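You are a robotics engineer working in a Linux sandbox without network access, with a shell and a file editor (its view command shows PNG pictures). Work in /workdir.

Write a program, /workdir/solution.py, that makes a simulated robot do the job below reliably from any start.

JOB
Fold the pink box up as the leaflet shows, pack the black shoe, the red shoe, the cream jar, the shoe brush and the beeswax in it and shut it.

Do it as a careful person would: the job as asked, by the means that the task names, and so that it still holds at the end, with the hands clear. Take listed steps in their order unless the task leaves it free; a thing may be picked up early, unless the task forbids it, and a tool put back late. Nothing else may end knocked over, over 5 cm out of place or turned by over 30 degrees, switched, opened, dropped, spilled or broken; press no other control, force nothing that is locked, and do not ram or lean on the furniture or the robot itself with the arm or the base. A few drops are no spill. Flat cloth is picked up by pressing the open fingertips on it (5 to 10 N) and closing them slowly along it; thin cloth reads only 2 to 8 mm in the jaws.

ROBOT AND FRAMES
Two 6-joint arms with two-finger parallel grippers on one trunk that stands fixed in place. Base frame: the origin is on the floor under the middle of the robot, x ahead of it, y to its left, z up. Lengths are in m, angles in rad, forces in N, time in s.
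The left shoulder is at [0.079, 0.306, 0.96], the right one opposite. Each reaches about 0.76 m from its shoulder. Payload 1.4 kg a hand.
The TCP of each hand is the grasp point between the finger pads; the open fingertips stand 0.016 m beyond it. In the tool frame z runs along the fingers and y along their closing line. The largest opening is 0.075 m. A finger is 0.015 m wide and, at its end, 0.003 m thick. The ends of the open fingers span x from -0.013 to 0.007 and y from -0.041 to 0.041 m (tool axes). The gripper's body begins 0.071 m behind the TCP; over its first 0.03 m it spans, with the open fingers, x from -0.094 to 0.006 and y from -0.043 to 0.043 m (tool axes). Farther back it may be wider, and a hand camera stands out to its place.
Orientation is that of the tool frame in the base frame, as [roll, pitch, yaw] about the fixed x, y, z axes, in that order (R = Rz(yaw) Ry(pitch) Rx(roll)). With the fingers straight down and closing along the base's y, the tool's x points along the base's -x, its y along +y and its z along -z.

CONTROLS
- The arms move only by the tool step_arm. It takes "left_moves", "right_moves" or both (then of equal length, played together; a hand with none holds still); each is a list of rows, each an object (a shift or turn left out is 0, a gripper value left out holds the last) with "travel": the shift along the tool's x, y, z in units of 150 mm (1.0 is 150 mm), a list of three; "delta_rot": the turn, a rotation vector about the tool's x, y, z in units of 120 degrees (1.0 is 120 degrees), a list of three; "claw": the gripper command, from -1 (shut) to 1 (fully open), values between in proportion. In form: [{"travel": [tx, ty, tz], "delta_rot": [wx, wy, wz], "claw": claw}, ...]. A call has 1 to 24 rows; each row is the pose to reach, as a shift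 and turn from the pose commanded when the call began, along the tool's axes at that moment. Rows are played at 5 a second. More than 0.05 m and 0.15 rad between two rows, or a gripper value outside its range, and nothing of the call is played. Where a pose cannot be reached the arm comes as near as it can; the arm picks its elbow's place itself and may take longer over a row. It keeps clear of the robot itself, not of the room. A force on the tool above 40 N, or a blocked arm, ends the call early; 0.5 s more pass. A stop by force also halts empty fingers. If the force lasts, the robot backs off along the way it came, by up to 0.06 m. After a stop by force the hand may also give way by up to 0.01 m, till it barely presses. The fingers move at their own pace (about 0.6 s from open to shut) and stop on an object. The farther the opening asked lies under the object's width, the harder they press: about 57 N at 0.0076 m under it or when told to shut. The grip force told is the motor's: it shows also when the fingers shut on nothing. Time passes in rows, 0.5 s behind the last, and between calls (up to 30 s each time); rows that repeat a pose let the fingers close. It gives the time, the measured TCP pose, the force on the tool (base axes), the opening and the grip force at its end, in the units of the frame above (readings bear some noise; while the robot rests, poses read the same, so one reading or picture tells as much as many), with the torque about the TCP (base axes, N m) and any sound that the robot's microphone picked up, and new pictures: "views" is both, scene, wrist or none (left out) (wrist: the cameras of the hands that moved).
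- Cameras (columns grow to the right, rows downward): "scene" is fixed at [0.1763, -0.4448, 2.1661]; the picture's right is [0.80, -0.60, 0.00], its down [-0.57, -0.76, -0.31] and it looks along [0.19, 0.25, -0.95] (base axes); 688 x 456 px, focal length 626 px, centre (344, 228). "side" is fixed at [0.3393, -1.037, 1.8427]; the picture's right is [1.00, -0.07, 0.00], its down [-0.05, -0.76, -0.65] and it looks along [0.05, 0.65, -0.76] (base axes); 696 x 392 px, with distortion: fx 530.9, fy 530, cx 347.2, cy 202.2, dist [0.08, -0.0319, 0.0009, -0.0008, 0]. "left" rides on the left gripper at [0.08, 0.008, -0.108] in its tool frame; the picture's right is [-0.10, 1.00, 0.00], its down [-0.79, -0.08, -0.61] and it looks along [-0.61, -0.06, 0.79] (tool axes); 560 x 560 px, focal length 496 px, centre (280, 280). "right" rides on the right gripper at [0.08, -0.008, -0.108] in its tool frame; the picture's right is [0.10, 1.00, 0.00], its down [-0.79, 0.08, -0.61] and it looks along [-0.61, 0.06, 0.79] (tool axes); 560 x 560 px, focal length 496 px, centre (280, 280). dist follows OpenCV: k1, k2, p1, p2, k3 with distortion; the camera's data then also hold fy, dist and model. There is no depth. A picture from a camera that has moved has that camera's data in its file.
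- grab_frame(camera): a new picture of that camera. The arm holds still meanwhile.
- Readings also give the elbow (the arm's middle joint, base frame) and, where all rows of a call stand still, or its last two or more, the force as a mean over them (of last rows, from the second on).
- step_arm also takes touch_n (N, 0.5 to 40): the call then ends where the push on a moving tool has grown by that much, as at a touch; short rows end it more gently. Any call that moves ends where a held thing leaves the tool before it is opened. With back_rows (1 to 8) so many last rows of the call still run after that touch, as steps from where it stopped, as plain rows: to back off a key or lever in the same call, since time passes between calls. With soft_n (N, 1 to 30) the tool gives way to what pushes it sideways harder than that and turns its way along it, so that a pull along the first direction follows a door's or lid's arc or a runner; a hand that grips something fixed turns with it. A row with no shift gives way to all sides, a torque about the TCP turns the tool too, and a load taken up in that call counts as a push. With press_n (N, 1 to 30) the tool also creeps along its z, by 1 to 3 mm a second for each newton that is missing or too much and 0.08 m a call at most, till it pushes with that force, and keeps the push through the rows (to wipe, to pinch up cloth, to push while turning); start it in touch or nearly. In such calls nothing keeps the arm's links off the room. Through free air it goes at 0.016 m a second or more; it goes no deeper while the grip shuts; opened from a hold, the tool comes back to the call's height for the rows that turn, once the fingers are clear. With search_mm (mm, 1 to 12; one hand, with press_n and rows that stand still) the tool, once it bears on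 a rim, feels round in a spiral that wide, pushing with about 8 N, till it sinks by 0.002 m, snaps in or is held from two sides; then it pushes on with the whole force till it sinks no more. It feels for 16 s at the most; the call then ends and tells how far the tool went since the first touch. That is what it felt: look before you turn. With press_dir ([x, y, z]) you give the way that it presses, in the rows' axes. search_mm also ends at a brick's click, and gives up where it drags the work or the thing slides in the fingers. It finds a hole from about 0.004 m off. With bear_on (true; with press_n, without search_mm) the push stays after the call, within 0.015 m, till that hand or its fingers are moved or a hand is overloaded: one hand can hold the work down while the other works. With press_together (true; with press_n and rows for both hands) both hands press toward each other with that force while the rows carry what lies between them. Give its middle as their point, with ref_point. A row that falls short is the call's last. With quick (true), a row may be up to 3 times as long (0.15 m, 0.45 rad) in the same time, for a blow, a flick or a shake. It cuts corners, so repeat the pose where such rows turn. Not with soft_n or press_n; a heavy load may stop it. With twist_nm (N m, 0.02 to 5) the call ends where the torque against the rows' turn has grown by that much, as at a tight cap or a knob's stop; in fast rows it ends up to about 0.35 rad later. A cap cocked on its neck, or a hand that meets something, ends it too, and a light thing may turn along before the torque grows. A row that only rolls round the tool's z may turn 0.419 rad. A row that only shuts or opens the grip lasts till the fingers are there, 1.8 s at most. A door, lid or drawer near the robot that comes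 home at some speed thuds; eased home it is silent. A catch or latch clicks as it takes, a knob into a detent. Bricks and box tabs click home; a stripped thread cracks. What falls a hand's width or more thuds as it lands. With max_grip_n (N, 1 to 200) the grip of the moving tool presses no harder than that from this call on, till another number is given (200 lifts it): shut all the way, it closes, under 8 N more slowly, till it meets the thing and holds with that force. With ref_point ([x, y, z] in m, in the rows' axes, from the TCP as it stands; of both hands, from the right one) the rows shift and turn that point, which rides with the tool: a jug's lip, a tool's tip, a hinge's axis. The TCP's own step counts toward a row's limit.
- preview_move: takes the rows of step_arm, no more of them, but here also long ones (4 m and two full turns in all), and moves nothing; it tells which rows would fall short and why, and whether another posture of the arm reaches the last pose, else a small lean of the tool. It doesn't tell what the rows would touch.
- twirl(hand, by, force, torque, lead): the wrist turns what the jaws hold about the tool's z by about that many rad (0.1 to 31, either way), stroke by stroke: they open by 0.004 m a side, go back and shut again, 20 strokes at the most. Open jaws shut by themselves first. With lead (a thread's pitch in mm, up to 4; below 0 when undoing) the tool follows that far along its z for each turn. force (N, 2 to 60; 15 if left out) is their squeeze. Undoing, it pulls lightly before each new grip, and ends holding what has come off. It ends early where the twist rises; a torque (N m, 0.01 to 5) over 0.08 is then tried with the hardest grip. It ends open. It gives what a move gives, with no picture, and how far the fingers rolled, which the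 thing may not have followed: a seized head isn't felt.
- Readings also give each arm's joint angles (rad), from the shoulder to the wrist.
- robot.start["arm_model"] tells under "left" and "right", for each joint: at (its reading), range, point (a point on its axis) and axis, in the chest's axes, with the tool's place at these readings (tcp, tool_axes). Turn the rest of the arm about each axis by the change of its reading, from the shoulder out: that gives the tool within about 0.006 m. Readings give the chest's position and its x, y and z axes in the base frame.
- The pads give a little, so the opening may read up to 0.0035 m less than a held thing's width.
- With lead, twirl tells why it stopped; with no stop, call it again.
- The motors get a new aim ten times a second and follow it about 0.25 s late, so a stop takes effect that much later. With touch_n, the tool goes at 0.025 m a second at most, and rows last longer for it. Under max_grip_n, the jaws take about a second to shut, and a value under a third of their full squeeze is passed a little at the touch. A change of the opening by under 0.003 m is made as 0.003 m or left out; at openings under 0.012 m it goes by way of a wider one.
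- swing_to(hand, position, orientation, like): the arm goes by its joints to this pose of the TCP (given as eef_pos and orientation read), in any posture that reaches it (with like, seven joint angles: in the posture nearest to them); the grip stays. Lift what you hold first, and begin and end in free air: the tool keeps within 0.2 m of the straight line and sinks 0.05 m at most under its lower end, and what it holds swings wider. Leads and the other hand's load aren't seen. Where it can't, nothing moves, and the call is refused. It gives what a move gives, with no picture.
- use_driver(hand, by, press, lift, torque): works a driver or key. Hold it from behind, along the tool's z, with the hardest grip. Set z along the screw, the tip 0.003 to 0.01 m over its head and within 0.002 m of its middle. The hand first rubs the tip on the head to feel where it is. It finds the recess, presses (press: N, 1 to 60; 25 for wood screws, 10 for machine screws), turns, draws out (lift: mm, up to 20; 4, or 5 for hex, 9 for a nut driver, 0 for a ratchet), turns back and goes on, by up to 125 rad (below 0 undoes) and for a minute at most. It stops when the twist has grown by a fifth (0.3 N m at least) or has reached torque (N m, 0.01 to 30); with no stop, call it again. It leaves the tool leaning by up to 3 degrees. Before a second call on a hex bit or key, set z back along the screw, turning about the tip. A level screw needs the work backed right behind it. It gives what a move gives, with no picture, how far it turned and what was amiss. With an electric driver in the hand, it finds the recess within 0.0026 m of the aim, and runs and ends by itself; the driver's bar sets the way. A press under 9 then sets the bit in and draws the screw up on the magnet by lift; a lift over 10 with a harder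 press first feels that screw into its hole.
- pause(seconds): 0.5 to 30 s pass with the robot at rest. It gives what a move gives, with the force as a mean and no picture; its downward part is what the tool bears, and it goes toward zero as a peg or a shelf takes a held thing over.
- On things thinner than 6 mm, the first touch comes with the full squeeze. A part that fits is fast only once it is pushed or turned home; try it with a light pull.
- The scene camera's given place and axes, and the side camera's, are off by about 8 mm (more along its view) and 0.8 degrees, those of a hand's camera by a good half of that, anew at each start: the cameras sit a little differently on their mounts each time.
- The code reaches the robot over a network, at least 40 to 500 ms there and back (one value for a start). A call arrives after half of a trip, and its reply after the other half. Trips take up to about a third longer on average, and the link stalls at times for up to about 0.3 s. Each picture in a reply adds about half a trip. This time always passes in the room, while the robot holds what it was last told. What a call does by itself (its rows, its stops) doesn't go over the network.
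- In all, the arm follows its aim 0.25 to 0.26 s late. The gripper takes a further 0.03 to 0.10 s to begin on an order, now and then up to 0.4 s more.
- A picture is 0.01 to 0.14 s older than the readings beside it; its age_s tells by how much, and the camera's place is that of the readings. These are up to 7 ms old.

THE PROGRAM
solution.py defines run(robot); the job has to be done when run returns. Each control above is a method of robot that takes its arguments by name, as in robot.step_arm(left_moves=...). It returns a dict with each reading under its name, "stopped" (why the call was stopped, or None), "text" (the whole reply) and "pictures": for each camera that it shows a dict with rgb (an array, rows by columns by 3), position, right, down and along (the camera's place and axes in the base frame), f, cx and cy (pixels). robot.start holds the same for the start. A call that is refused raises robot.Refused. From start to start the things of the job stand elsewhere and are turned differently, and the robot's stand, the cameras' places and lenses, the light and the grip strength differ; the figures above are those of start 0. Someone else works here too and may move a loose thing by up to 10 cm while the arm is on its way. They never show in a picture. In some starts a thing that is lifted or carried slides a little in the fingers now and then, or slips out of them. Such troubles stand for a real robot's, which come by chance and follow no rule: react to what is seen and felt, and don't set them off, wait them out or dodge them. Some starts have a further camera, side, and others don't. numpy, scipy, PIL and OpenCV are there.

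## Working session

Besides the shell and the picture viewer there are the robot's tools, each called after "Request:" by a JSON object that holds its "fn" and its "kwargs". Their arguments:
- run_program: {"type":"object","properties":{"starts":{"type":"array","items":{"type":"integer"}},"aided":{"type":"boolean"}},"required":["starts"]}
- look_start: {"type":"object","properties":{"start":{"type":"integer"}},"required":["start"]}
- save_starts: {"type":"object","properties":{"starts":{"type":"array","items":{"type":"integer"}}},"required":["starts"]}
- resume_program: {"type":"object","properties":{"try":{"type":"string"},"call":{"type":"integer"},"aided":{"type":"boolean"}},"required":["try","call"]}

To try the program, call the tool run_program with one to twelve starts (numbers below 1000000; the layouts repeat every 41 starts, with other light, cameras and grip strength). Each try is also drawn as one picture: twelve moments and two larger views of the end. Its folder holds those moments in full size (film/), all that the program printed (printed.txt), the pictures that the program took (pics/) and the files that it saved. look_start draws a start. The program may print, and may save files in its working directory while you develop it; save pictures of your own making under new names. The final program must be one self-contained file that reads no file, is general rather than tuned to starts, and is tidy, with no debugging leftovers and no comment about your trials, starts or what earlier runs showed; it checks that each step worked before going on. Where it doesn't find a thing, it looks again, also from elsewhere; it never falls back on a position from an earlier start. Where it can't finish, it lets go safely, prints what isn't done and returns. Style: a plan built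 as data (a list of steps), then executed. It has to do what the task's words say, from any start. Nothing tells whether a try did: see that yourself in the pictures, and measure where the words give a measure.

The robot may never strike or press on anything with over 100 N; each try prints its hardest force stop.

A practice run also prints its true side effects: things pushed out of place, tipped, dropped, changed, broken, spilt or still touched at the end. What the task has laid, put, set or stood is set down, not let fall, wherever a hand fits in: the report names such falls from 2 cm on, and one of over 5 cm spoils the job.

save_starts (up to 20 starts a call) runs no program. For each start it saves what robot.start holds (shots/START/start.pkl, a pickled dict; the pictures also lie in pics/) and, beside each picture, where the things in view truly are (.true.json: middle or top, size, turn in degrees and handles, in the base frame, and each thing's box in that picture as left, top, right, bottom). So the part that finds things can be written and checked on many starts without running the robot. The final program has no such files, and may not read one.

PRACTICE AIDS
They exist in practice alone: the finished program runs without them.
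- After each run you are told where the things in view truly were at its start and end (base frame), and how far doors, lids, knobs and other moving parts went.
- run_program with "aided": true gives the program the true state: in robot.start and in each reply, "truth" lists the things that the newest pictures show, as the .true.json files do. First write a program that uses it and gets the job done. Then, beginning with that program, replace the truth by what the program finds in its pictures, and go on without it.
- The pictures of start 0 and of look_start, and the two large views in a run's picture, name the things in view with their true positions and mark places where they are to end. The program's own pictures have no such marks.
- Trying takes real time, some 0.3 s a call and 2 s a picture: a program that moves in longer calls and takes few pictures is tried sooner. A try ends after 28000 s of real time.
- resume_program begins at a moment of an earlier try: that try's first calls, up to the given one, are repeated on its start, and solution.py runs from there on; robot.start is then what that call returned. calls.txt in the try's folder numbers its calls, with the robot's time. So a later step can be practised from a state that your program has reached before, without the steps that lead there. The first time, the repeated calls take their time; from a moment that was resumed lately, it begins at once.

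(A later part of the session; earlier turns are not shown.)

```bash
cd /workdir && cat > /tmp/e4.py <<'EOF'
from ed import *
sub('h_pack.py', '''    def hope_at(place):
        return max(Transfers(cell, name, np.r_[cell.fixtures, cell.loose_points(name)], place).hope, -30)

''', '')
sub('h_pack.py', "thing_points(name)), hope_at(pose)", "thing_points(name)), hope_for(cell, name)")
sub('h_pack.py', "min(hope_at(pull @ pose), 20)", "min(hope_for(cell, name, pull @ pose), 20)")
sub('h_pack.py', '''def look_for(cell, view, name, expected):''', '''def hope_for(cell, name, pose=None):
    """How well a thing could be taken if the box were out of the way."""
    return max(Transfers(cell, name, np.r_[cell.fixtures, cell.loose_points(name)], pose).hope, -30)


def look_for(cell, view, name, expected):''')
sub('k_run.py', '''            return lambda box, least: (EASY, drags)
''', '''            return lambda box, least: (EASY, drags)
        if hope_for(cell, self.name) < min(max(hope_for(cell, other) for other in cell.things), 14):
            return lambda box, least: (least, [])
''')
sub('k_run.py', '''One that lies out of easy reach is brought nearer first."""''', '''One that is hard to take waits for the others, or is brought nearer first."""''')
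EOF
python3 /tmp/e4.py; for n in 25 23 3 0 19 33 36 39; do python3 dryrun.py $n & done; wait; for n in 25 23 3 0; do echo "-- $n"; grep -h -E "== draw|DO (black|red|shoe|cream|bees)" v/dry_$n.txt | cut -c1-130; done
```

```text
39 The box is folded, packed and shut. | calls 458 cpu 98 legs 8 aside 2 setbacks 0 long 0 scores 19 22 14 14 22 22 19 16 13 22 13 13 17 22 19 17 15 14 18
0 The box is folded, packed and shut. | calls 466 cpu 108 legs 9 aside 2 setbacks 0 long 0 scores 20 17 14 14 18 16 19 19 13 20 13 13 19 17 22 15 15 12 17 17
33 The box is folded, packed and shut. | calls 443 cpu 111 legs 8 aside 1 setbacks 0 long 0 scores 22 18 14 14 22 19 22 16 13 22 13 13 16 20 15 13 13 17 18
25 The box is folded, packed and shut. | calls 446 cpu 113 legs 6 aside 5 setbacks 0 long 0 scores 21 18 14 14 22 17 19 19 13 22 13 13 19 22 18 13 12 20 12 12 13 18
23 The box is folded, packed and shut. | calls 491 cpu 128 legs 9 aside 6 setbacks 0 long 0 scores 20 17 14 14 18 16 19 20 13 19 13 13 19 20 22 12 12 15 13 12 17 16
19 The box is folded, packed and shut. | calls 459 cpu 129 legs 8 aside 2 setbacks 0 long 0 scores 22 18 14 14 22 19 19 16 13 22 13 13 19 20 19 13 18 12 17 18
3 The box is folded, packed and shut. | calls 485 cpu 130 legs 10 aside 4 setbacks 0 long 0 scores 22 14 12 14 22 13 21 18 16 22 13 13 16 20 22 13 12 12 12 15 13 16
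36 The box is folded, packed and shut. | calls 494 cpu 133 legs 10 aside 7 setbacks 0 long 0 scores 18 22 14 14 22 22 19 16 17 22 13 13 16 20 17 13 13 7 18
-- 25
== DO cream jar score 22 at [430.    0.   22.5] Grasp r{}(0, 0, 0) c0 Grasp r{}(0, 0, 0) c4
== DO beeswax score 18 at [430.    0.   22.5] Grasp r{}(90, 0, 0) c1 Grasp r{}(90, 0, 0) c4
== DO shoe brush score 13 at [430.    0.   22.5] Grasp r{}(0, 0, 0) c4 Grasp r{}(0, 0, 0) c4
== DO red shoe score 12 at [430.    0.   22.5] Grasp l{}(0, 0, 0) c2 Grasp l{}(0, 0, 0) c4
== DO red shoe score 20 at [430.    0.   22.5] Grasp l{}(0, -15, 0) c2 Grasp l{}(0, -15, 0) c5
== DO black shoe score 12 at [430.    0.   22.5] Rake l{}
== draw black shoe Rake left c3 [ 669.  199. -101.] 162.92702827311734
== DO black shoe score 12 at [430.    0.   22.5] Grasp l{}(0, -45, 0) c12 Grasp l{}(0, -45, 0) c8
== DO black shoe score 13 at [430.    0.   22.5] Grasp r{}(0, -15, 0) c2 Grasp r{}(0, -15, 0) c5
-- 23
== draw black shoe Rake left c3 [ 658.  181. -140.] 162.24480706087616
== DO red shoe score 20 at [470. -45.  90.] Grasp l{}(0, -15, 0) c2 Grasp l{}(0, -15, 0) c5
== DO cream jar score 22 at [470. -45.  90.] Grasp r{}(0, 0, 0) c0 Grasp r{}(0, 0, 0) c4
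== DO black shoe score 12 at [470. -45.  90.] Grasp l{}(0, -30, 0) c7 Grasp l{}(0, -30, 0) c6
== DO beeswax score 12 at [470. -45.  90.] Grasp r{}(0, -45, 0) c4 Grasp r{}(0, -45, 0) c8
== DO beeswax score 15 at [470. -45.  90.] Grasp r{}(90, -15, 0) c2 Grasp r{}(90, -15, 0) c6
== DO black shoe score 13 at [460. -30.  90.] Grasp l{}(0, -15, 0) c2 Grasp l{}(0, -15, 0) c5
== DO shoe brush score 12 at [460. -30.  90.] Grasp r{}(0, -30, -17) c6 Grasp r{}(0, -30, -17) c9
== DO shoe brush score 17 at [460. -30.  90.] Grasp r{}(0, 0, 0) c0 Grasp r{}(0, 0, 0) c4
-- 3
== DO red shoe score 20 at [430.  75.  30.] Grasp l{}(0, -15, 0) c2 Grasp l{}(0, -15, 0) c5
== DO cream jar score 22 at [430.  75.  30.] Grasp r{}(0, 0, 0) c0 Grasp r{}(0, 0, 0) c4
== DO shoe brush score 13 at [430.  75.  30.] Grasp r{}(0, -15, 0) c2 Grasp r{}(0, -15, 0) c5
== DO black shoe score 12 at [430.  75.  30.] Rake l{}
== draw black shoe Rake left c3 [668. 235. -74.] -179.78416725969453
== DO black shoe score 12 at [430.  75.  30.] Rake l{}
== draw black shoe Rake left c2 [614.  234.8 -74. ] -161.50658543382627
== DO beeswax score 12 at [430.  75.  30.] Grasp r{}(0, -45, 0) c4 Grasp r{}(0, -45, 0) c8
== DO beeswax score 15 at [430.  75.  30.] Grasp r{}(90, -15, 0) c2 Grasp r{}(90, -15, 0) c6
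== DO black shoe score 13 at [430.   80.   37.5] Grasp l{}(0, 0, 0) c0 Grasp l{}(0, 0, 0) c4
-- 0
== draw red shoe Rake left c2 [ 579.  262. -100.] 173.6947953320981
== DO red shoe score 17 at [470. -45.  90.] Grasp l{}(0, -15, 0) c5 Grasp l{}(0, -15, 0) c5
== DO cream jar score 22 at [470. -45.  90.] Grasp r{}(0, 0, 0) c0 Grasp r{}(0, 0, 0) c4
== DO beeswax score 15 at [470. -45.  90.] Grasp r{}(90, -15, 0) c2 Grasp r{}(90, -15, 0) c6
== DO black shoe score 15 at [420. -15.  90.] Grasp l{}(0, 0, 0) c0 Grasp l{}(0, 0, 0) c4
== DO shoe brush score 12 at [420. -15.  90.] Grasp r{}(0, -45, 0) c8 Grasp r{}(0, -45, 0) c8
== DO shoe brush score 17 at [420. -15.  90.] Grasp r{}(0, 0, 0) c0 Grasp r{}(0, 0, 0) c4
```

```bash
cd /workdir && cat > /tmp/e5.py <<'EOF'
from ed import *
sub('h_pack.py', '''        gain, here, there = min(hope_for(cell, name, pull @ pose), 20) - hope, apply(inverse(frame), points), apply(pull, points)
''', '''        here, there = apply(inverse(frame), points), apply(pull, points)
        gain = min(hope_for(cell, name, pull @ pose), 20) - hope + (max(reach_to(pose), 480) - max(reach_to(pull @ pose), 480)) / 15
''')
sub('h_pack.py', "min(cell.inside_table(points).min(), 25)", "min(cell.inside_table(points).min(), 20)")
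sub('h_pack.py', '''    reach = np.min([length(goals[:, :2, 3] - foot[:2, 3]) for foot in FOOT.values()], 0)
''', '')
sub('h_pack.py', "abs(reach - 340)", "abs(reach_to(goals) - 340)")
sub('a_geom.py', '''def torques(frames, point, force):''', '''def reach_to(pose):
    """How far out a pose lies from the nearer arm's foot."""
    return np.min([length((pose - foot)[..., :2, 3]) for foot in FOOT.values()], 0)


def torques(frames, point, force):''')
EOF
python3 /tmp/e5.py; for n in 25 23 3 0; do python3 dryrun.py $n & done; python3 t_rake.py; wait; for n in 25 23 3 0; do echo "-- $n"; grep -h -E "== draw|DO (black|red)" v/dry_$n.txt | cut -c1-130; done
```

```text
0 red shoe [ 579.  262. -100.] hope 15 -> 20 Rake left c2.3 dir 174
0 shoe brush [ 709. -358.   14.] hope 8 NO WAY
1 red shoe [ 219.  231. -171.] hope 15 NO WAY
3 black shoe [668. 235. -74.] hope 10 -> 10 Rake left c3.5 dir -165
3 black shoe [615.9 220.8 -74. ] hope 10 -> 19 Rake left c3.0 dir -148
9 black shoe [217. 212. 101.] hope 4 -> 12 Drag left c15.0 dir -23
9 black shoe [266.5 190.5 101. ] hope 12 -> 22 Rake left c0.0 dir -89
12 red shoe [235. 298. -81.] hope 13 NO WAY
18 cream jar [ 199. -373.   26.] hope 7 NO WAY
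19 black shoe [421. 212.  98.] hope 14 -> 22 Rake left c0.0 dir -105
19 shoe brush [ 393. -477.  -14.] hope 9 NO WAY
21 red shoe [195. 190. 101.] hope -inf -> 18 Drag left c16.0 dir -19
23 black shoe [ 658.  181. -140.] hope 14 -> 18 Rake left c3.5 dir 162
25 black shoe [ 669.  199. -101.] hope 5 NO WAY
30 black shoe [363. 273.  14.] hope 16 NO WAY
31 red shoe [336. 310.  -1.] hope 14 NO WAY
33 red shoe [456. 328. -97.] hope 11 -> 22 Rake left c0.0 dir -110
36 black shoe [288. 218. 178.] hope 14 -> 22 Rake left c1.3 dir -98
37 red shoe [190. 173.  96.] hope -inf -> 17 Drag left c16.0 dir -17
38 shoe brush [ 690. -385.  -62.] hope 10 NO WAY
39 black shoe [ 340.  236. -168.] hope 12 -> 22 Rake left c0.0 dir -78
0 The box is folded, packed and shut. | calls 466 cpu 70 legs 9 aside 2 setbacks 0 long 0 scores 20 17 14 14 18 16 19 19 13 20 13 13 19 17 22 15 15 12 17 17
25 The box is folded, packed and shut. | calls 446 cpu 72 legs 6 aside 5 setbacks 0 long 0 scores 21 18 14 14 22 17 19 19 13 22 13 13 19 22 18 13 12 20 12 12 13 18
3 The box is folded, packed and shut. | calls 504 cpu 73 legs 10 aside 8 setbacks 0 long 0 scores 22 16 14 14 22 20 19 16 17 22 13 13 19 22 19 17 13 12 15 17
23 The box is folded, packed and shut. | calls 491 cpu 80 legs 9 aside 6 setbacks 0 long 0 scores 20 17 14 14 18 16 19 20 13 19 13 13 19 20 22 12 12 15 13 12 17 16
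-- 25
== DO red shoe score 12 at [430.    0.   22.5] Grasp l{}(0, 0, 0) c2 Grasp l{}(0, 0, 0) c4
== DO red shoe score 20 at [430.    0.   22.5] Grasp l{}(0, -15, 0) c2 Grasp l{}(0, -15, 0) c5
== DO black shoe score 12 at [430.    0.   22.5] Rake l{}
== draw black shoe Rake left c3 [ 669.  199. -101.] 162.92702827311734
== DO black shoe score 12 at [430.    0.   22.5] Grasp l{}(0, -45, 0) c12 Grasp l{}(0, -45, 0) c8
== DO black shoe score 13 at [430.    0.   22.5] Grasp r{}(0, -15, 0) c2 Grasp r{}(0, -15, 0) c5
-- 23
== draw black shoe Rake left c3 [ 658.  181. -140.] 162.24480706087616
== DO red shoe score 20 at [470. -45.  90.] Grasp l{}(0, -15, 0) c2 Grasp l{}(0, -15, 0) c5
== DO black shoe score 12 at [470. -45.  90.] Grasp l{}(0, -30, 0) c7 Grasp l{}(0, -30, 0) c6
== DO black shoe score 13 at [460. -30.  90.] Grasp l{}(0, -15, 0) c2 Grasp l{}(0, -15, 0) c5
-- 3
== draw black shoe Rake left c3 [668. 235. -74.] -164.78416725969453
== draw black shoe Rake left c3 [615.9 220.8 -74. ] -147.6697530679975
== DO red shoe score 22 at [470.  30.  90.] Grasp l{}(0, 0, 0) c0 Grasp l{}(0, 0, 0) c4
== DO black shoe score 13 at [470.  30.  90.] Grasp l{}(0, -15, 0) c2 Grasp l{}(0, -15, 0) c5
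-- 0
== draw red shoe Rake left c2 [ 579.  262. -100.] 173.6947953320981
== DO red shoe score 17 at [470. -45.  90.] Grasp l{}(0, -15, 0) c5 Grasp l{}(0, -15, 0) c5
== DO black shoe score 15 at [420. -15.  90.] Grasp l{}(0, 0, 0) c0 Grasp l{}(0, 0, 0) c4
```

```bash
cd /workdir && ./mk.sh empty.py && cp -r src old/src17 && (nohup ./alldry.sh > /dev/null 2>&1 &)
```

```text
(no output)
```

Request:
{"fn": "run_program", "kwargs": {"starts": [269,271,264,275,276,277,278,279,281,282,285,286], "aided": true}}

```text
start 269: the program ran to its end; ended at 1834 s after 1023 calls; force stops 0; side effects: none; picture: runs/111_start269/film.png
truly, at the start (base frame, m): pink box middle [0.451, -0.095, 0.741], turned -165.0 degrees; black shoe middle [0.658, 0.181, 0.755], turned 130.0 degrees; pink box inside top [0.451, -0.097, 0.743], turned -165.0 degrees; red shoe middle [0.477, 0.314, 0.755], turned -88.0 degrees; cream jar middle [0.464, -0.445, 0.755], turned 6.0 degrees; shoe brush middle [0.365, -0.484, 0.753], turned -88.0 degrees; beeswax middle [0.628, -0.458, 0.751], turned 169.0 degrees; orange last forepart middle [0.426, -0.545, 0.767], turned -90.0 degrees; red last forepart middle [0.427, -0.63, 0.767], turned -90.0 degrees; pink box right lid wing middle [0.367, -0.3, 0.741], turned to 0.0 degrees (shut 90.0, open 0.0); green last forepart middle [0.426, -0.715, 0.767], turned -90.0 degrees; pink box right back ear middle [0.336, -0.217, 0.741], turned to 0.0 degrees (shut 90.0, open 0.0); pink box inner wall middle [0.416, 0.037, 0.741], turned to 0.0 degrees (shut 90.0, open 0.0); pink box lid flap middle [0.515, -0.342, 0.741], turned to 0.0 degrees (shut 90.0, open 0.0)
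truly, at the end (base frame, m): pink box middle [0.417, 0.09, 0.741], turned 30.0 degrees; black shoe middle [0.47, 0.092, 0.758], turned -58.0 degrees; pink box inside top [0.416, 0.091, 0.743], turned 30.0 degrees; red shoe middle [0.441, 0.14, 0.758], turned 120.0 degrees; cream jar middle [0.358, 0.032, 0.758], turned -113.0 degrees; shoe brush middle [0.342, 0.092, 0.756], turned 120.0 degrees; beeswax middle [0.397, 0.058, 0.754], turned 120.0 degrees; orange last forepart middle [0.426, -0.545, 0.767], turned -90.0 degrees; red last forepart middle [0.427, -0.63, 0.767], turned -90.0 degrees; green last forepart middle [0.426, -0.715, 0.767], turned -90.0 degrees; yellow last forepart middle [0.571, -0.63, 0.767], turned -90.0 degrees
truly, parts that move: pink box right lid wing turns from 90 (shut) to 0 (open) degrees: 0 at the start, 0 to 148.9 on the way, 87.3 at the end; pink box right back ear turns from 90 (shut) to 0 (open) degrees: 0 at the start, -27.9 to 153 on the way, 89.3 at the end; pink box inner wall turns from 90 (shut) to 0 (open) degrees: 0 at the start, 0 to 109 on the way, 101.2 at the end; pink box lid flap turns from 90 (shut) to 0 (open) degrees: 0 at the start, 0 to 114.5 on the way, 83.7 at the end; pink box right front ear turns from 90 (shut) to 0 (open) degrees: 0 at the start, -27.8 to 149 on the way, 89.5 at the end; pink box wall top turns from 90 (shut) to 0 (open) degrees: -0 at the start, -0.1 to 98 on the way, 77.6 at the end; pink box front wall turns from 90 (shut) to 0 (open) degrees: -0 at the start, -0.1 to 91.2 on the way, 89.4 at the end; pink box right side turns from 90 (shut) to 0 (open) degrees: 0 at the start, 0 to 147.9 on the way, 89.2 at the end
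Setback: a move was stopped (stopped in row 20 (left hand): the arm was blocked (hand on something outside); the commanded pose is now the measured one)
Setback: a move was stopped (stopped in row 1 (left hand): the arm was blocked (hand on something outside); the commanded pose is now the measured one)
Setback: a move was stopped (stopped in row 17 (left hand): the arm was blocked (hand on something outside); the commanded pose is now the measured one)
The box is folded, packed and shut.

start 271: the program ran to its end; ended at 1974 s after 1006 calls; force stops 0; side effects: none; picture: runs/111_start271/film.png
truly, at the start (base frame, m): pink box middle [0.5, -0.138, 0.741], turned 19.0 degrees; black shoe middle [0.669, 0.199, 0.755], turned 169.0 degrees; pink box inside top [0.5, -0.136, 0.743], turned 19.0 degrees; red shoe middle [0.52, 0.204, 0.755], turned -129.0 degrees; cream jar middle [0.429, -0.519, 0.755], turned -52.0 degrees; shoe brush middle [0.52, -0.346, 0.753], turned -73.0 degrees; beeswax middle [0.353, -0.407, 0.751], turned 138.0 degrees; orange last forepart middle [0.426, -0.595, 0.767], turned -90.0 degrees; red last forepart middle [0.427, -0.68, 0.767], turned -90.0 degrees; green last forepart middle [0.426, -0.765, 0.767], turned -90.0 degrees; pink box lid flap middle [0.416, 0.103, 0.741], turned to 0.0 degrees (shut 90.0, open 0.0); yellow last forepart middle [0.571, -0.68, 0.767], turned -90.0 degrees; blue last forepart middle [0.571, -0.765, 0.767], turned -90.0 degrees; pink box left front ear middle [0.396, -0.271, 0.741], turned to 0.0 degrees (shut 90.0, open 0.0); pink box lid middle [0.443, 0.027, 0.741], turned to -0.0 degrees (shut 90.0, open 0.0)
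truly, at the end (base frame, m): pink box middle [0.448, -0.119, 0.741], turned 143.0 degrees; black shoe middle [0.426, -0.071, 0.758], turned 53.0 degrees; pink box inside top [0.447, -0.121, 0.743], turned 143.0 degrees; red shoe middle [0.388, -0.113, 0.758], turned -130.0 degrees; cream jar middle [0.525, -0.151, 0.758], turned -171.0 degrees; shoe brush middle [0.473, -0.189, 0.756], turned 53.0 degrees; beeswax middle [0.488, -0.122, 0.754], turned -127.0 degrees; orange last forepart middle [0.426, -0.595, 0.767], turned -90.0 degrees; red last forepart middle [0.427, -0.68, 0.767], turned -90.0 degrees; green last forepart middle [0.426, -0.765, 0.767], turned -90.0 degrees; yellow last forepart middle [0.571, -0.68, 0.767], turned -90.0 degrees
truly, parts that move: pink box lid flap turns from 90 (shut) to 0 (open) degrees: 0 at the start, 0 to 115.5 on the way, 86.4 at the end; pink box left front ear turns from 90 (shut) to 0 (open) degrees: 0 at the start, -31.4 to 152.3 on the way, 89.5 at the end; pink box lid turns from 90 (shut) to 0 (open) degrees: -0 at the start, -3.9 to 93.7 on the way, 93.7 at the end; pink box left lid wing turns from 90 (shut) to 0 (open) degrees: 0 at the start, 0 to 148.4 on the way, 87.3 at the end; pink box left back ear turns from 90 (shut) to 0 (open) degrees: 0 at the start, -32 to 151.3 on the way, 89.5 at the end; pink box back wall turns from 90 (shut) to 0 (open) degrees: -0 at the start, -0.4 to 90.7 on the way, 89.3 at the end; pink box left side turns from 90 (shut) to 0 (open) degrees: 0 at the start, 0 to 148.8 on the way, 88.5 at the end; pink box right lid wing turns from 90 (shut) to 0 (open) degrees: 0 at the start, 0 to 148.7 on the way, 87.3 at the end
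Setback: the left side is not between the jaws
Setback: the left side is not between the jaws
The box is folded, packed and shut.

start 264: the program ran to its end; ended at 2098 s after 1297 calls; force stops 0; side effects: none; picture: runs/111_start264/film.png
truly, at the start (base frame, m): pink box middle [0.369, -0.078, 0.741], turned -2.0 degrees; black shoe middle [0.467, 0.286, 0.755], turned 96.0 degrees; pink box inside top [0.369, -0.077, 0.743], turned -2.0 degrees; red shoe middle [0.308, 0.339, 0.755], turned -48.0 degrees; cream jar middle [0.199, -0.373, 0.755], turned 26.0 degrees; shoe brush middle [0.521, -0.323, 0.753], turned -135.0 degrees; beeswax middle [0.433, -0.295, 0.751], turned -139.0 degrees; red last forepart middle [0.327, -0.53, 0.767], turned -90.0 degrees; green last forepart middle [0.326, -0.615, 0.767], turned -90.0 degrees; pink box lid middle [0.376, 0.096, 0.741], turned to -0.0 degrees (shut 90.0, open 0.0); pink box left lid wing middle [0.244, 0.104, 0.741], turned to 0.0 degrees (shut 90.0, open 0.0); pink box back wall middle [0.372, 0.011, 0.741], turned to -0.0 degrees (shut 90.0, open 0.0); pink box lid flap middle [0.379, 0.176, 0.741], turned to 0.0 degrees (shut 90.0, open 0.0); orange last forepart middle [0.326, -0.445, 0.767], turned -90.0 degrees; pink box left back ear middle [0.231, 0.017, 0.741], turned to 0.0 degrees (shut 90.0, open 0.0); blue last forepart middle [0.471, -0.615, 0.767], turned -90.0 degrees
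truly, at the end (base frame, m): pink box middle [0.376, -0.088, 0.741], turned 128.0 degrees; black shoe middle [0.365, -0.034, 0.758], turned -141.0 degrees; pink box inside top [0.374, -0.089, 0.743], turned 128.0 degrees; red shoe middle [0.323, -0.069, 0.758], turned 38.0 degrees; cream jar middle [0.442, -0.143, 0.758], turned -127.0 degrees; shoe brush middle [0.382, -0.161, 0.756], turned 38.0 degrees; beeswax middle [0.413, -0.104, 0.754], turned 41.0 degrees; red last forepart middle [0.327, -0.53, 0.767], turned -90.0 degrees; green last forepart middle [0.326, -0.615, 0.767], turned -90.0 degrees; orange last forepart middle [0.326, -0.445, 0.767], turned -90.0 degrees; yellow last forepart middle [0.471, -0.53, 0.767], turned -90.0 degrees; blue last forepart middle [0.471, -0.615, 0.767], turned -90.0 degrees; pink box left lid wing middle [0.396, -0.221, 0.836], turned to 86.8 degrees (shut 90.0, open 0.0)
truly, parts that move: pink box lid turns from 90 (shut) to 0 (open) degrees: -0 at the start, -0.6 to 85.7 on the way, 50.1 at the end; pink box left lid wing turns from 90 (shut) to 0 (open) degrees: 0 at the start, -0.3 to 148.9 on the way, 86.8 at the end; pink box back wall turns from 90 (shut) to 0 (open) degrees: -0 at the start, -1.9 to 90.7 on the way, 52.3 at the end; pink box lid flap turns from 90 (shut) to 0 (open) degrees: 0 at the start, 0 to 116.1 on the way, 54.4 at the end; pink box left back ear turns from 90 (shut) to 0 (open) degrees: 0 at the start, -38 to 147.2 on the way, 86.3 at the end; pink box inner wall turns from 90 (shut) to 0 (open) degrees: 0 at the start, 0 to 109.1 on the way, 99.9 at the end; pink box wall top turns from 90 (shut) to 0 (open) degrees: -0 at the start, -0.2 to 98.3 on the way, 79 at the end; pink box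 right lid wing turns from 90 (shut) to 0 (open) degrees: 0 at the start, -0.3 to 150.9 on the way, 87.9 at the end
Setback: an arm cannot follow its way
Setback: an arm cannot follow its way
Setback: the cream jar is not where it was
Setback: the lid has come open again
Setback: the fingers did not hook over the lid's rim
Setback: the fingers did not hook over the lid's rim
Setback: the fingers did not hook over the lid's rim
Setback: the fingers did not hook over the lid's rim
Setback: the fingers did not hook over the lid's rim
Setback: the fingers did not hook over the lid's rim
Setback: the fingers did not hook over the lid's rim
Setback: the fingers did not hook over the lid's rim
Setback: the fingers did not hook over the lid's rim
Setback: the fingers did not hook over the lid's rim
Setback: the fingers did not hook over the lid's rim
Setback: the fingers did not hook over the lid's rim
Not done: shut the lid

start 275: the program ran to its end; ended at 1403 s after 799 calls; force stops 0; side effects: none; picture: runs/111_start275/film.png
truly, at the start (base frame, m): pink box middle [0.477, -0.185, 0.741], turned 10.0 degrees; black shoe middle [0.409, 0.19, 0.755], turned 68.0 degrees; pink box inside top [0.477, -0.184, 0.743], turned 10.0 degrees; red shoe middle [0.621, 0.137, 0.755], turned -114.0 degrees; cream jar middle [0.457, -0.466, 0.755], turned -132.0 degrees; shoe brush middle [0.549, -0.41, 0.753], turned -149.0 degrees; beeswax middle [0.346, -0.446, 0.751], turned 110.0 degrees; pink box left lid wing middle [0.315, -0.036, 0.741], turned to 0.0 degrees (shut 90.0, open 0.0); pink box lid flap middle [0.431, 0.065, 0.741], turned to 0.0 degrees (shut 90.0, open 0.0); pink box left back ear middle [0.322, -0.124, 0.741], turned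 to 0.0 degrees (shut 90.0, open 0.0); pink box lid middle [0.446, -0.014, 0.741], turned to -0.0 degrees (shut 90.0, open 0.0); pink box back wall middle [0.461, -0.097, 0.741], turned to -0.0 degrees (shut 90.0, open 0.0); orange last forepart middle [0.426, -0.545, 0.767], turned -90.0 degrees; pink box left side middle [0.338, -0.211, 0.741], turned to 0.0 degrees (shut 90.0, open 0.0); red last forepart middle [0.427, -0.63, 0.767], turned -90.0 degrees; pink box right lid wing middle [0.575, 0.013, 0.741], turned to 0.0 degrees (shut 90.0, open 0.0)
truly, at the end (base frame, m): pink box middle [0.432, -0.116, 0.741], turned 151.0 degrees; black shoe middle [0.402, -0.071, 0.758], turned 61.0 degrees; pink box inside top [0.431, -0.118, 0.743], turned 151.0 degrees; red shoe middle [0.377, -0.123, 0.758], turned -117.0 degrees; cream jar middle [0.514, -0.137, 0.758], turned -28.0 degrees; shoe brush middle [0.472, -0.181, 0.756], turned -119.0 degrees; beeswax middle [0.474, -0.115, 0.754], turned 57.0 degrees; orange last forepart middle [0.426, -0.545, 0.767], turned -90.0 degrees; red last forepart middle [0.427, -0.63, 0.767], turned -90.0 degrees; green last forepart middle [0.426, -0.715, 0.767], turned -90.0 degrees; yellow last forepart middle [0.571, -0.63, 0.767], turned -90.0 degrees
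truly, parts that move: pink box left lid wing turns from 90 (shut) to 0 (open) degrees: 0 at the start, 0 to 148.5 on the way, 87.3 at the end; pink box lid flap turns from 90 (shut) to 0 (open) degrees: 0 at the start, 0 to 116.6 on the way, 83.7 at the end; pink box left back ear turns from 90 (shut) to 0 (open) degrees: 0 at the start, -41 to 152 on the way, 89.3 at the end; pink box lid turns from 90 (shut) to 0 (open) degrees: -0 at the start, -2.7 to 95.8 on the way, 95.8 at the end; pink box back wall turns from 90 (shut) to 0 (open) degrees: -0 at the start, -1.6 to 90.6 on the way, 87.1 at the end; pink box left side turns from 90 (shut) to 0 (open) degrees: 0 at the start, -0.1 to 151 on the way, 89.7 at the end; pink box right lid wing turns from 90 (shut) to 0 (open) degrees: 0 at the start, 0 to 149.6 on the way, 87.4 at the end; pink box left front ear turns from 90 (shut) to 0 (open) degrees: 0 at the start, -40.4 to 152.6 on the way, 89.5 at the end
The box is folded, packed and shut.

start 276: the program ran to its end; ended at 1558 s after 886 calls; force stops 0; side effects: none; picture: runs/111_start276/film.png
truly, at the start (base frame, m): pink box middle [0.382, -0.055, 0.741], turned 33.0 degrees; black shoe middle [0.363, 0.273, 0.755], turned -76.0 degrees; pink box inside top [0.381, -0.053, 0.743], turned 33.0 degrees; red shoe middle [0.368, 0.351, 0.755], turned 87.0 degrees; cream jar middle [0.283, -0.388, 0.755], turned -85.0 degrees; shoe brush middle [0.542, -0.287, 0.753], turned -81.0 degrees; beeswax middle [0.464, -0.438, 0.751], turned 40.0 degrees; pink box left front ear middle [0.311, -0.208, 0.741], turned to 0.0 degrees (shut 90.0, open 0.0); pink box lid middle [0.288, 0.092, 0.741], turned to -0.0 degrees (shut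 90.0, open 0.0); pink box back wall middle [0.334, 0.021, 0.741], turned to -0.0 degrees (shut 90.0, open 0.0); pink box left lid wing middle [0.175, 0.023, 0.741], turned to 0.0 degrees (shut 90.0, open 0.0); pink box inner wall middle [0.455, -0.17, 0.741], turned to 0.0 degrees (shut 90.0, open 0.0); pink box left back ear middle [0.214, -0.056, 0.741], turned to 0.0 degrees (shut 90.0, open 0.0); pink box wall top middle [0.443, -0.15, 0.741], turned to -0.0 degrees (shut 90.0, open 0.0); pink box front wall middle [0.43, -0.13, 0.741], turned to -0.0 degrees (shut 90.0, open 0.0); pink box lid flap middle [0.245, 0.16, 0.741], turned to 0.0 degrees (shut 90.0, open 0.0)
truly, at the end (base frame, m): pink box middle [0.396, -0.1, 0.741], turned 151.0 degrees; black shoe middle [0.364, -0.054, 0.758], turned -121.0 degrees; pink box inside top [0.395, -0.101, 0.743], turned 151.0 degrees; red shoe middle [0.343, -0.104, 0.758], turned 62.0 degrees; cream jar middle [0.48, -0.123, 0.758], turned 6.0 degrees; shoe brush middle [0.432, -0.167, 0.756], turned -118.0 degrees; beeswax middle [0.435, -0.097, 0.754], turned 66.0 degrees; red last forepart middle [0.327, -0.58, 0.767], turned -90.0 degrees; orange last forepart middle [0.326, -0.495, 0.767], turned -90.0 degrees; green last forepart middle [0.326, -0.665, 0.767], turned -90.0 degrees; yellow last forepart middle [0.471, -0.58, 0.767], turned -90.0 degrees; blue last forepart middle [0.471, -0.665, 0.767], turned -90.0 degrees
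truly, parts that move: pink box left front ear turns from 90 (shut) to 0 (open) degrees: 0 at the start, -37.7 to 152.9 on the way, 89.5 at the end; pink box lid turns from 90 (shut) to 0 (open) degrees: -0 at the start, -1.8 to 95.9 on the way, 95.8 at the end; pink box back wall turns from 90 (shut) to 0 (open) degrees: -0 at the start, -1.5 to 90.7 on the way, 87.1 at the end; pink box left lid wing turns from 90 (shut) to 0 (open) degrees: 0 at the start, 0 to 149.9 on the way, 87.4 at the end; pink box inner wall turns from 90 (shut) to 0 (open) degrees: 0 at the start, -0.1 to 110 on the way, 100.8 at the end; pink box left back ear turns from 90 (shut) to 0 (open) degrees: 0 at the start, -38.2 to 152 on the way, 89.3 at the end; pink box wall top turns from 90 (shut) to 0 (open) degrees: -0 at the start, -0 to 98.3 on the way, 78 at the end; pink box front wall turns from 90 (shut) to 0 (open) degrees: -0 at the start, -0 to 91.4 on the way, 89.4 at the end
Setback: an arm cannot follow its way
Setback: the arms cannot reach what is to be done
Setback: the arms cannot reach what is to be done
Setback: the arms cannot reach what is to be done
Setback: the arms cannot reach what is to be done
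Setback: the shoe brush did not come down to its place
The box is folded, packed and shut.

start 277: the program ran to its end; ended at 2224 s after 1316 calls; force stops 0; side effects: none; picture: runs/111_start277/film.png
truly, at the start (base frame, m): pink box middle [0.344, -0.134, 0.741], turned 12.0 degrees; black shoe middle [0.322, 0.21, 0.755], turned 32.0 degrees; pink box inside top [0.344, -0.132, 0.743], turned 12.0 degrees; red shoe middle [0.336, 0.31, 0.755], turned -91.0 degrees; cream jar middle [0.211, -0.376, 0.755], turned 161.0 degrees; shoe brush middle [0.322, -0.363, 0.753], turned -176.0 degrees; beeswax middle [0.247, -0.445, 0.751], turned 172.0 degrees; pink box inner wall middle [0.372, -0.268, 0.741], turned to 0.0 degrees (shut 90.0, open 0.0); pink box lid middle [0.309, 0.037, 0.741], turned to -0.0 degrees (shut 90.0, open 0.0); pink box wall top middle [0.367, -0.245, 0.741], turned to -0.0 degrees (shut 90.0, open 0.0); pink box back wall middle [0.326, -0.046, 0.741], turned to -0.0 degrees (shut 90.0, open 0.0); pink box front wall middle [0.362, -0.222, 0.741], turned to -0.0 degrees (shut 90.0, open 0.0); pink box left lid wing middle [0.179, 0.013, 0.741], turned to 0.0 degrees (shut 90.0, open 0.0); pink box lid flap middle [0.293, 0.116, 0.741], turned to 0.0 degrees (shut 90.0, open 0.0); pink box left back ear middle [0.187, -0.075, 0.741], turned to 0.0 degrees (shut 90.0, open 0.0); pink box left front ear middle [0.223, -0.252, 0.741], turned to 0.0 degrees (shut 90.0, open 0.0)
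truly, at the end (base frame, m): pink box middle [0.316, 0.06, 0.741], turned -15.0 degrees; black shoe middle [0.355, 0.023, 0.758], turned -109.0 degrees; pink box inside top [0.316, 0.061, 0.743], turned -15.0 degrees; red shoe middle [0.372, 0.074, 0.758], turned -103.0 degrees; cream jar middle [0.23, 0.06, 0.758], turned -177.0 degrees; shoe brush middle [0.264, 0.114, 0.756], turned -106.0 degrees; beeswax middle [0.278, 0.043, 0.754], turned -102.0 degrees; orange last forepart middle [0.276, -0.545, 0.767], turned -90.0 degrees; red last forepart middle [0.277, -0.63, 0.767], turned -90.0 degrees; green last forepart middle [0.276, -0.715, 0.767], turned -90.0 degrees; yellow last forepart middle [0.421, -0.63, 0.767], turned -90.0 degrees; blue last forepart middle [0.421, -0.715, 0.767], turned -90.0 degrees; pink box left lid wing middle [0.219, 0.153, 0.836], turned to 86.7 degrees (shut 90.0, open 0.0)
truly, parts that move: pink box inner wall turns from 90 (shut) to 0 (open) degrees: 0 at the start, 0 to 109.1 on the way, 102.6 at the end; pink box lid turns from 90 (shut) to 0 (open) degrees: -0 at the start, -1.2 to 84.5 on the way, 50.3 at the end; pink box wall top turns from 90 (shut) to 0 (open) degrees: -0 at the start, -0.1 to 98.4 on the way, 76.1 at the end; pink box back wall turns from 90 (shut) to 0 (open) degrees: -0 at the start, -1.9 to 90.6 on the way, 52.3 at the end; pink box front wall turns from 90 (shut) to 0 (open) degrees: -0 at the start, -0 to 91.2 on the way, 89.5 at the end; pink box left lid wing turns from 90 (shut) to 0 (open) degrees: 0 at the start, -0.5 to 148.6 on the way, 86.7 at the end; pink box lid flap turns from 90 (shut) to 0 (open) degrees: 0 at the start, 0 to 117 on the way, 55 at the end; pink box left back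 ear turns from 90 (shut) to 0 (open) degrees: 0 at the start, -36.7 to 144.9 on the way, 86.3 at the end
Setback: the fingers did not get under the lid
Setback: the lid has come open again
Setback: the fingers did not hook over the lid's rim
Setback: the fingers did not hook over the lid's rim
Setback: the fingers did not hook over the lid's rim
Setback: the fingers did not hook over the lid's rim
Setback: the fingers did not hook over the lid's rim
Setback: the fingers did not hook over the lid's rim
Setback: the fingers did not hook over the lid's rim
Setback: the box is not where it was
Setback: the fingers did not hook over the lid's rim
Setback: the fingers did not hook over the lid's rim
Setback: the fingers did not hook over the lid's rim
Setback: the fingers did not hook over the lid's rim
Not done: shut the lid

start 278: the program ran to its end; ended at 2004 s after 971 calls; force stops 0; side effects: none; picture: runs/111_start278/film.png
truly, at the start (base frame, m): pink box middle [0.353, -0.015, 0.741], turned 163.0 degrees; black shoe middle [0.44, 0.244, 0.755], turned -12.0 degrees; pink box inside top [0.352, -0.016, 0.743], turned 163.0 degrees; red shoe middle [0.286, 0.24, 0.755], turned 169.0 degrees; cream jar middle [0.412, -0.448, 0.755], turned -159.0 degrees; shoe brush middle [0.566, -0.409, 0.753], turned -4.0 degrees; beeswax middle [0.339, -0.354, 0.751], turned -8.0 degrees; pink box right front ear middle [0.243, 0.114, 0.741], turned to 0.0 degrees (shut 90.0, open 0.0); pink box right side middle [0.217, 0.026, 0.741], turned to 0.0 degrees (shut 90.0, open 0.0); pink box front wall middle [0.379, 0.071, 0.741], turned to -0.0 degrees (shut 90.0, open 0.0); orange last forepart middle [0.326, -0.545, 0.767], turned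 -90.0 degrees; pink box wall top middle [0.386, 0.094, 0.741], turned to -0.0 degrees (shut 90.0, open 0.0); pink box inner wall middle [0.392, 0.117, 0.741], turned to -0.0 degrees (shut 90.0, open 0.0); pink box right back ear middle [0.192, -0.059, 0.741], turned to 0.0 degrees (shut 90.0, open 0.0); red last forepart middle [0.327, -0.63, 0.767], turned -90.0 degrees; pink box back wall middle [0.327, -0.101, 0.741], turned to -0.0 degrees (shut 90.0, open 0.0)
truly, at the end (base frame, m): pink box middle [0.41, -0.088, 0.741], turned 153.0 degrees; black shoe middle [0.375, -0.044, 0.758], turned -115.0 degrees; pink box inside top [0.41, -0.089, 0.743], turned 153.0 degrees; red shoe middle [0.355, -0.093, 0.758], turned 55.0 degrees; cream jar middle [0.491, -0.106, 0.758], turned 165.0 degrees; shoe brush middle [0.447, -0.15, 0.756], turned 68.0 degrees; beeswax middle [0.448, -0.084, 0.754], turned -120.0 degrees; orange last forepart middle [0.326, -0.545, 0.767], turned -90.0 degrees; red last forepart middle [0.327, -0.63, 0.767], turned -90.0 degrees; green last forepart middle [0.326, -0.715, 0.767], turned -90.0 degrees; yellow last forepart middle [0.471, -0.63, 0.767], turned -90.0 degrees; blue last forepart middle [0.471, -0.715, 0.767], turned -90.0 degrees
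truly, parts that move: pink box right front ear turns from 90 (shut) to 0 (open) degrees: 0 at the start, -27.8 to 152.9 on the way, 89.5 at the end; pink box right side turns from 90 (shut) to 0 (open) degrees: 0 at the start, 0 to 147.8 on the way, 88.4 at the end; pink box front wall turns from 90 (shut) to 0 (open) degrees: -0 at the start, -0 to 91.4 on the way, 89.4 at the end; pink box wall top turns from 90 (shut) to 0 (open) degrees: -0 at the start, -0 to 98.4 on the way, 78.9 at the end; pink box inner wall turns from 90 (shut) to 0 (open) degrees: -0 at the start, -0.1 to 110.3 on the way, 99.9 at the end; pink box right back ear turns from 90 (shut) to 0 (open) degrees: 0 at the start, -27.8 to 146.1 on the way, 85.7 at the end; pink box back wall turns from 90 (shut) to 0 (open) degrees: -0 at the start, -0.9 to 90.7 on the way, 50.6 at the end; pink box lid flap turns from 90 (shut) to 0 (open) degrees: 0 at the start, 0 to 117.4 on the way, 55.1 at the end
Setback: an arm cannot follow its way
Setback: the beeswax is not where it was
Setback: the beeswax is not where it was
Setback: the lid has come open again
Setback: the hand did not get hold of the box
Setback: the box is not where it was
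Setback: the hand did not get hold of the box
Setback: the box is not where it was
Setback: the box is not where it was
Setback: the box is not where it was
Setback: the box is not where it was
Setback: the box is not where it was
Setback: the hand did not get hold of the box
Setback: the box is not where it was
Setback: the box is not where it was
Setback: the box is not where it was
Not done: shut the lid

start 279: the program ran to its end; ended at 1353 s after 792 calls; force stops 0; side effects: none; picture: runs/111_start279/film.png
truly, at the start (base frame, m): pink box middle [0.447, -0.043, 0.741], turned 13.0 degrees; black shoe middle [0.555, 0.322, 0.755], turned -141.0 degrees; pink box inside top [0.447, -0.042, 0.743], turned 13.0 degrees; red shoe middle [0.456, 0.328, 0.755], turned 173.0 degrees; cream jar middle [0.322, -0.305, 0.755], turned 114.0 degrees; shoe brush middle [0.536, -0.432, 0.753], turned 179.0 degrees; beeswax middle [0.476, -0.337, 0.751], turned 172.0 degrees; pink box left front ear middle [0.33, -0.165, 0.741], turned to 0.0 degrees (shut 90.0, open 0.0); pink box left lid wing middle [0.278, 0.099, 0.741], turned to 0.0 degrees (shut 90.0, open 0.0); pink box lid middle [0.407, 0.126, 0.741], turned to -0.0 degrees (shut 90.0, open 0.0); pink box left back ear middle [0.288, 0.011, 0.741], turned to 0.0 degrees (shut 90.0, open 0.0); pink box left side middle [0.309, -0.076, 0.741], turned to 0.0 degrees (shut 90.0, open 0.0); pink box back wall middle [0.426, 0.044, 0.741], turned to -0.0 degrees (shut 90.0, open 0.0); pink box wall top middle [0.473, -0.154, 0.741], turned to -0.0 degrees (shut 90.0, open 0.0); pink box front wall middle [0.468, -0.131, 0.741], turned to -0.0 degrees (shut 90.0, open 0.0); pink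 box inner wall middle [0.478, -0.177, 0.741], turned to 0.0 degrees (shut 90.0, open 0.0)
truly, at the end (base frame, m): pink box middle [0.299, -0.034, 0.741], turned -1.0 degrees; black shoe middle [0.34, -0.06, 0.758], turned -90.0 degrees; pink box inside top [0.3, -0.032, 0.743], turned -1.0 degrees; red shoe middle [0.351, -0.006, 0.758], turned -93.0 degrees; cream jar middle [0.22, -0.052, 0.758], turned 114.0 degrees; shoe brush middle [0.237, 0.01, 0.756], turned -88.0 degrees; beeswax middle [0.265, -0.054, 0.754], turned 85.0 degrees; red last forepart middle [0.377, -0.58, 0.767], turned -90.0 degrees; orange last forepart middle [0.376, -0.495, 0.767], turned -90.0 degrees; green last forepart middle [0.376, -0.665, 0.767], turned -90.0 degrees; yellow last forepart middle [0.521, -0.58, 0.767], turned -90.0 degrees; blue last forepart middle [0.521, -0.665, 0.767], turned -90.0 degrees
truly, parts that move: pink box left front ear turns from 90 (shut) to 0 (open) degrees: 0 at the start, -41.6 to 152.7 on the way, 89.5 at the end; pink box left lid wing turns from 90 (shut) to 0 (open) degrees: 0 at the start, -0.2 to 149.2 on the way, 87.4 at the end; pink box lid turns from 90 (shut) to 0 (open) degrees: -0 at the start, -1.5 to 95.9 on the way, 95.8 at the end; pink box left back ear turns from 90 (shut) to 0 (open) degrees: 0 at the start, -42.2 to 151.9 on the way, 89.3 at the end; pink box left side turns from 90 (shut) to 0 (open) degrees: 0 at the start, 0 to 151.3 on the way, 90.1 at the end; pink box back wall turns from 90 (shut) to 0 (open) degrees: -0 at the start, -2 to 90.6 on the way, 87.1 at the end; pink box wall top turns from 90 (shut) to 0 (open) degrees: -0 at the start, -0.1 to 98.3 on the way, 77.1 at the end; pink box front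 wall turns from 90 (shut) to 0 (open) degrees: -0 at the start, -0.1 to 91.3 on the way, 89.5 at the end
Setback: an arm cannot follow its way
Setback: an arm cannot follow its way
The box is folded, packed and shut.

start 281: the program ran to its end; ended at 1688 s after 861 calls; force stops 0; side effects: none; picture: runs/111_start281/film.png
truly, at the start (base frame, m): pink box middle [0.413, -0.13, 0.741], turned 33.0 degrees; black shoe middle [0.498, 0.175, 0.755], turned 94.0 degrees; pink box inside top [0.412, -0.128, 0.743], turned 33.0 degrees; red shoe middle [0.315, 0.199, 0.755], turned -72.0 degrees; cream jar middle [0.405, -0.414, 0.755], turned 26.0 degrees; shoe brush middle [0.258, -0.414, 0.753], turned -117.0 degrees; beeswax middle [0.536, -0.44, 0.751], turned 47.0 degrees; pink box lid middle [0.319, 0.017, 0.741], turned to -0.0 degrees (shut 90.0, open 0.0); pink box lid flap middle [0.275, 0.084, 0.741], turned to 0.0 degrees (shut 90.0, open 0.0); pink box left lid wing middle [0.206, -0.052, 0.741], turned to 0.0 degrees (shut 90.0, open 0.0); pink box back wall middle [0.364, -0.054, 0.741], turned to -0.0 degrees (shut 90.0, open 0.0); pink box left back ear middle [0.246, -0.131, 0.741], turned to 0.0 degrees (shut 90.0, open 0.0); pink box right lid wing middle [0.429, 0.091, 0.741], turned to 0.0 degrees (shut 90.0, open 0.0); pink box left front ear middle [0.343, -0.283, 0.741], turned to 0.0 degrees (shut 90.0, open 0.0); pink box left side middle [0.293, -0.206, 0.741], turned to 0.0 degrees (shut 90.0, open 0.0); pink box right back ear middle [0.484, 0.022, 0.741], turned to 0.0 degrees (shut 90.0, open 0.0)
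truly, at the end (base frame, m): pink box middle [0.393, -0.069, 0.741], turned 150.0 degrees; black shoe middle [0.37, -0.028, 0.758], turned -121.0 degrees; pink box inside top [0.392, -0.071, 0.743], turned 150.0 degrees; red shoe middle [0.341, -0.077, 0.758], turned -121.0 degrees; cream jar middle [0.481, -0.094, 0.758], turned 8.0 degrees; shoe brush middle [0.424, -0.136, 0.756], turned 68.0 degrees; beeswax middle [0.43, -0.07, 0.754], turned 54.0 degrees; orange last forepart middle [0.327, -0.545, 0.767], turned -90.0 degrees; red last forepart middle [0.327, -0.63, 0.767], turned -90.0 degrees; green last forepart middle [0.327, -0.715, 0.767], turned -90.0 degrees; yellow last forepart middle [0.472, -0.63, 0.767], turned -90.0 degrees; blue last forepart middle [0.472, -0.715, 0.767], turned -90.0 degrees
truly, parts that move: pink box lid turns from 90 (shut) to 0 (open) degrees: -0 at the start, -1.4 to 95.8 on the way, 95.8 at the end; pink box lid flap turns from 90 (shut) to 0 (open) degrees: 0 at the start, 0 to 117.8 on the way, 83.7 at the end; pink box left lid wing turns from 90 (shut) to 0 (open) degrees: 0 at the start, 0 to 148.3 on the way, 86.9 at the end; pink box back wall turns from 90 (shut) to 0 (open) degrees: -0 at the start, -1.1 to 90.6 on the way, 87.1 at the end; pink box left back ear turns from 90 (shut) to 0 (open) degrees: 0 at the start, -30.3 to 153 on the way, 89.3 at the end; pink box right lid wing turns from 90 (shut) to 0 (open) degrees: 0 at the start, -0.1 to 148.4 on the way, 87.3 at the end; pink box left front ear turns from 90 (shut) to 0 (open) degrees: 0 at the start, -29.7 to 152.6 on the way, 89.5 at the end; pink box left side turns from 90 (shut) to 0 (open) degrees: 0 at the start, 0 to 148.4 on the way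, 89.2 at the end
Setback: the box is not where it was
Setback: the box is not where it was
The box is folded, packed and shut.

start 282: the program ran to its end; ended at 1566 s after 909 calls; force stops 0; side effects: none; picture: runs/111_start282/film.png
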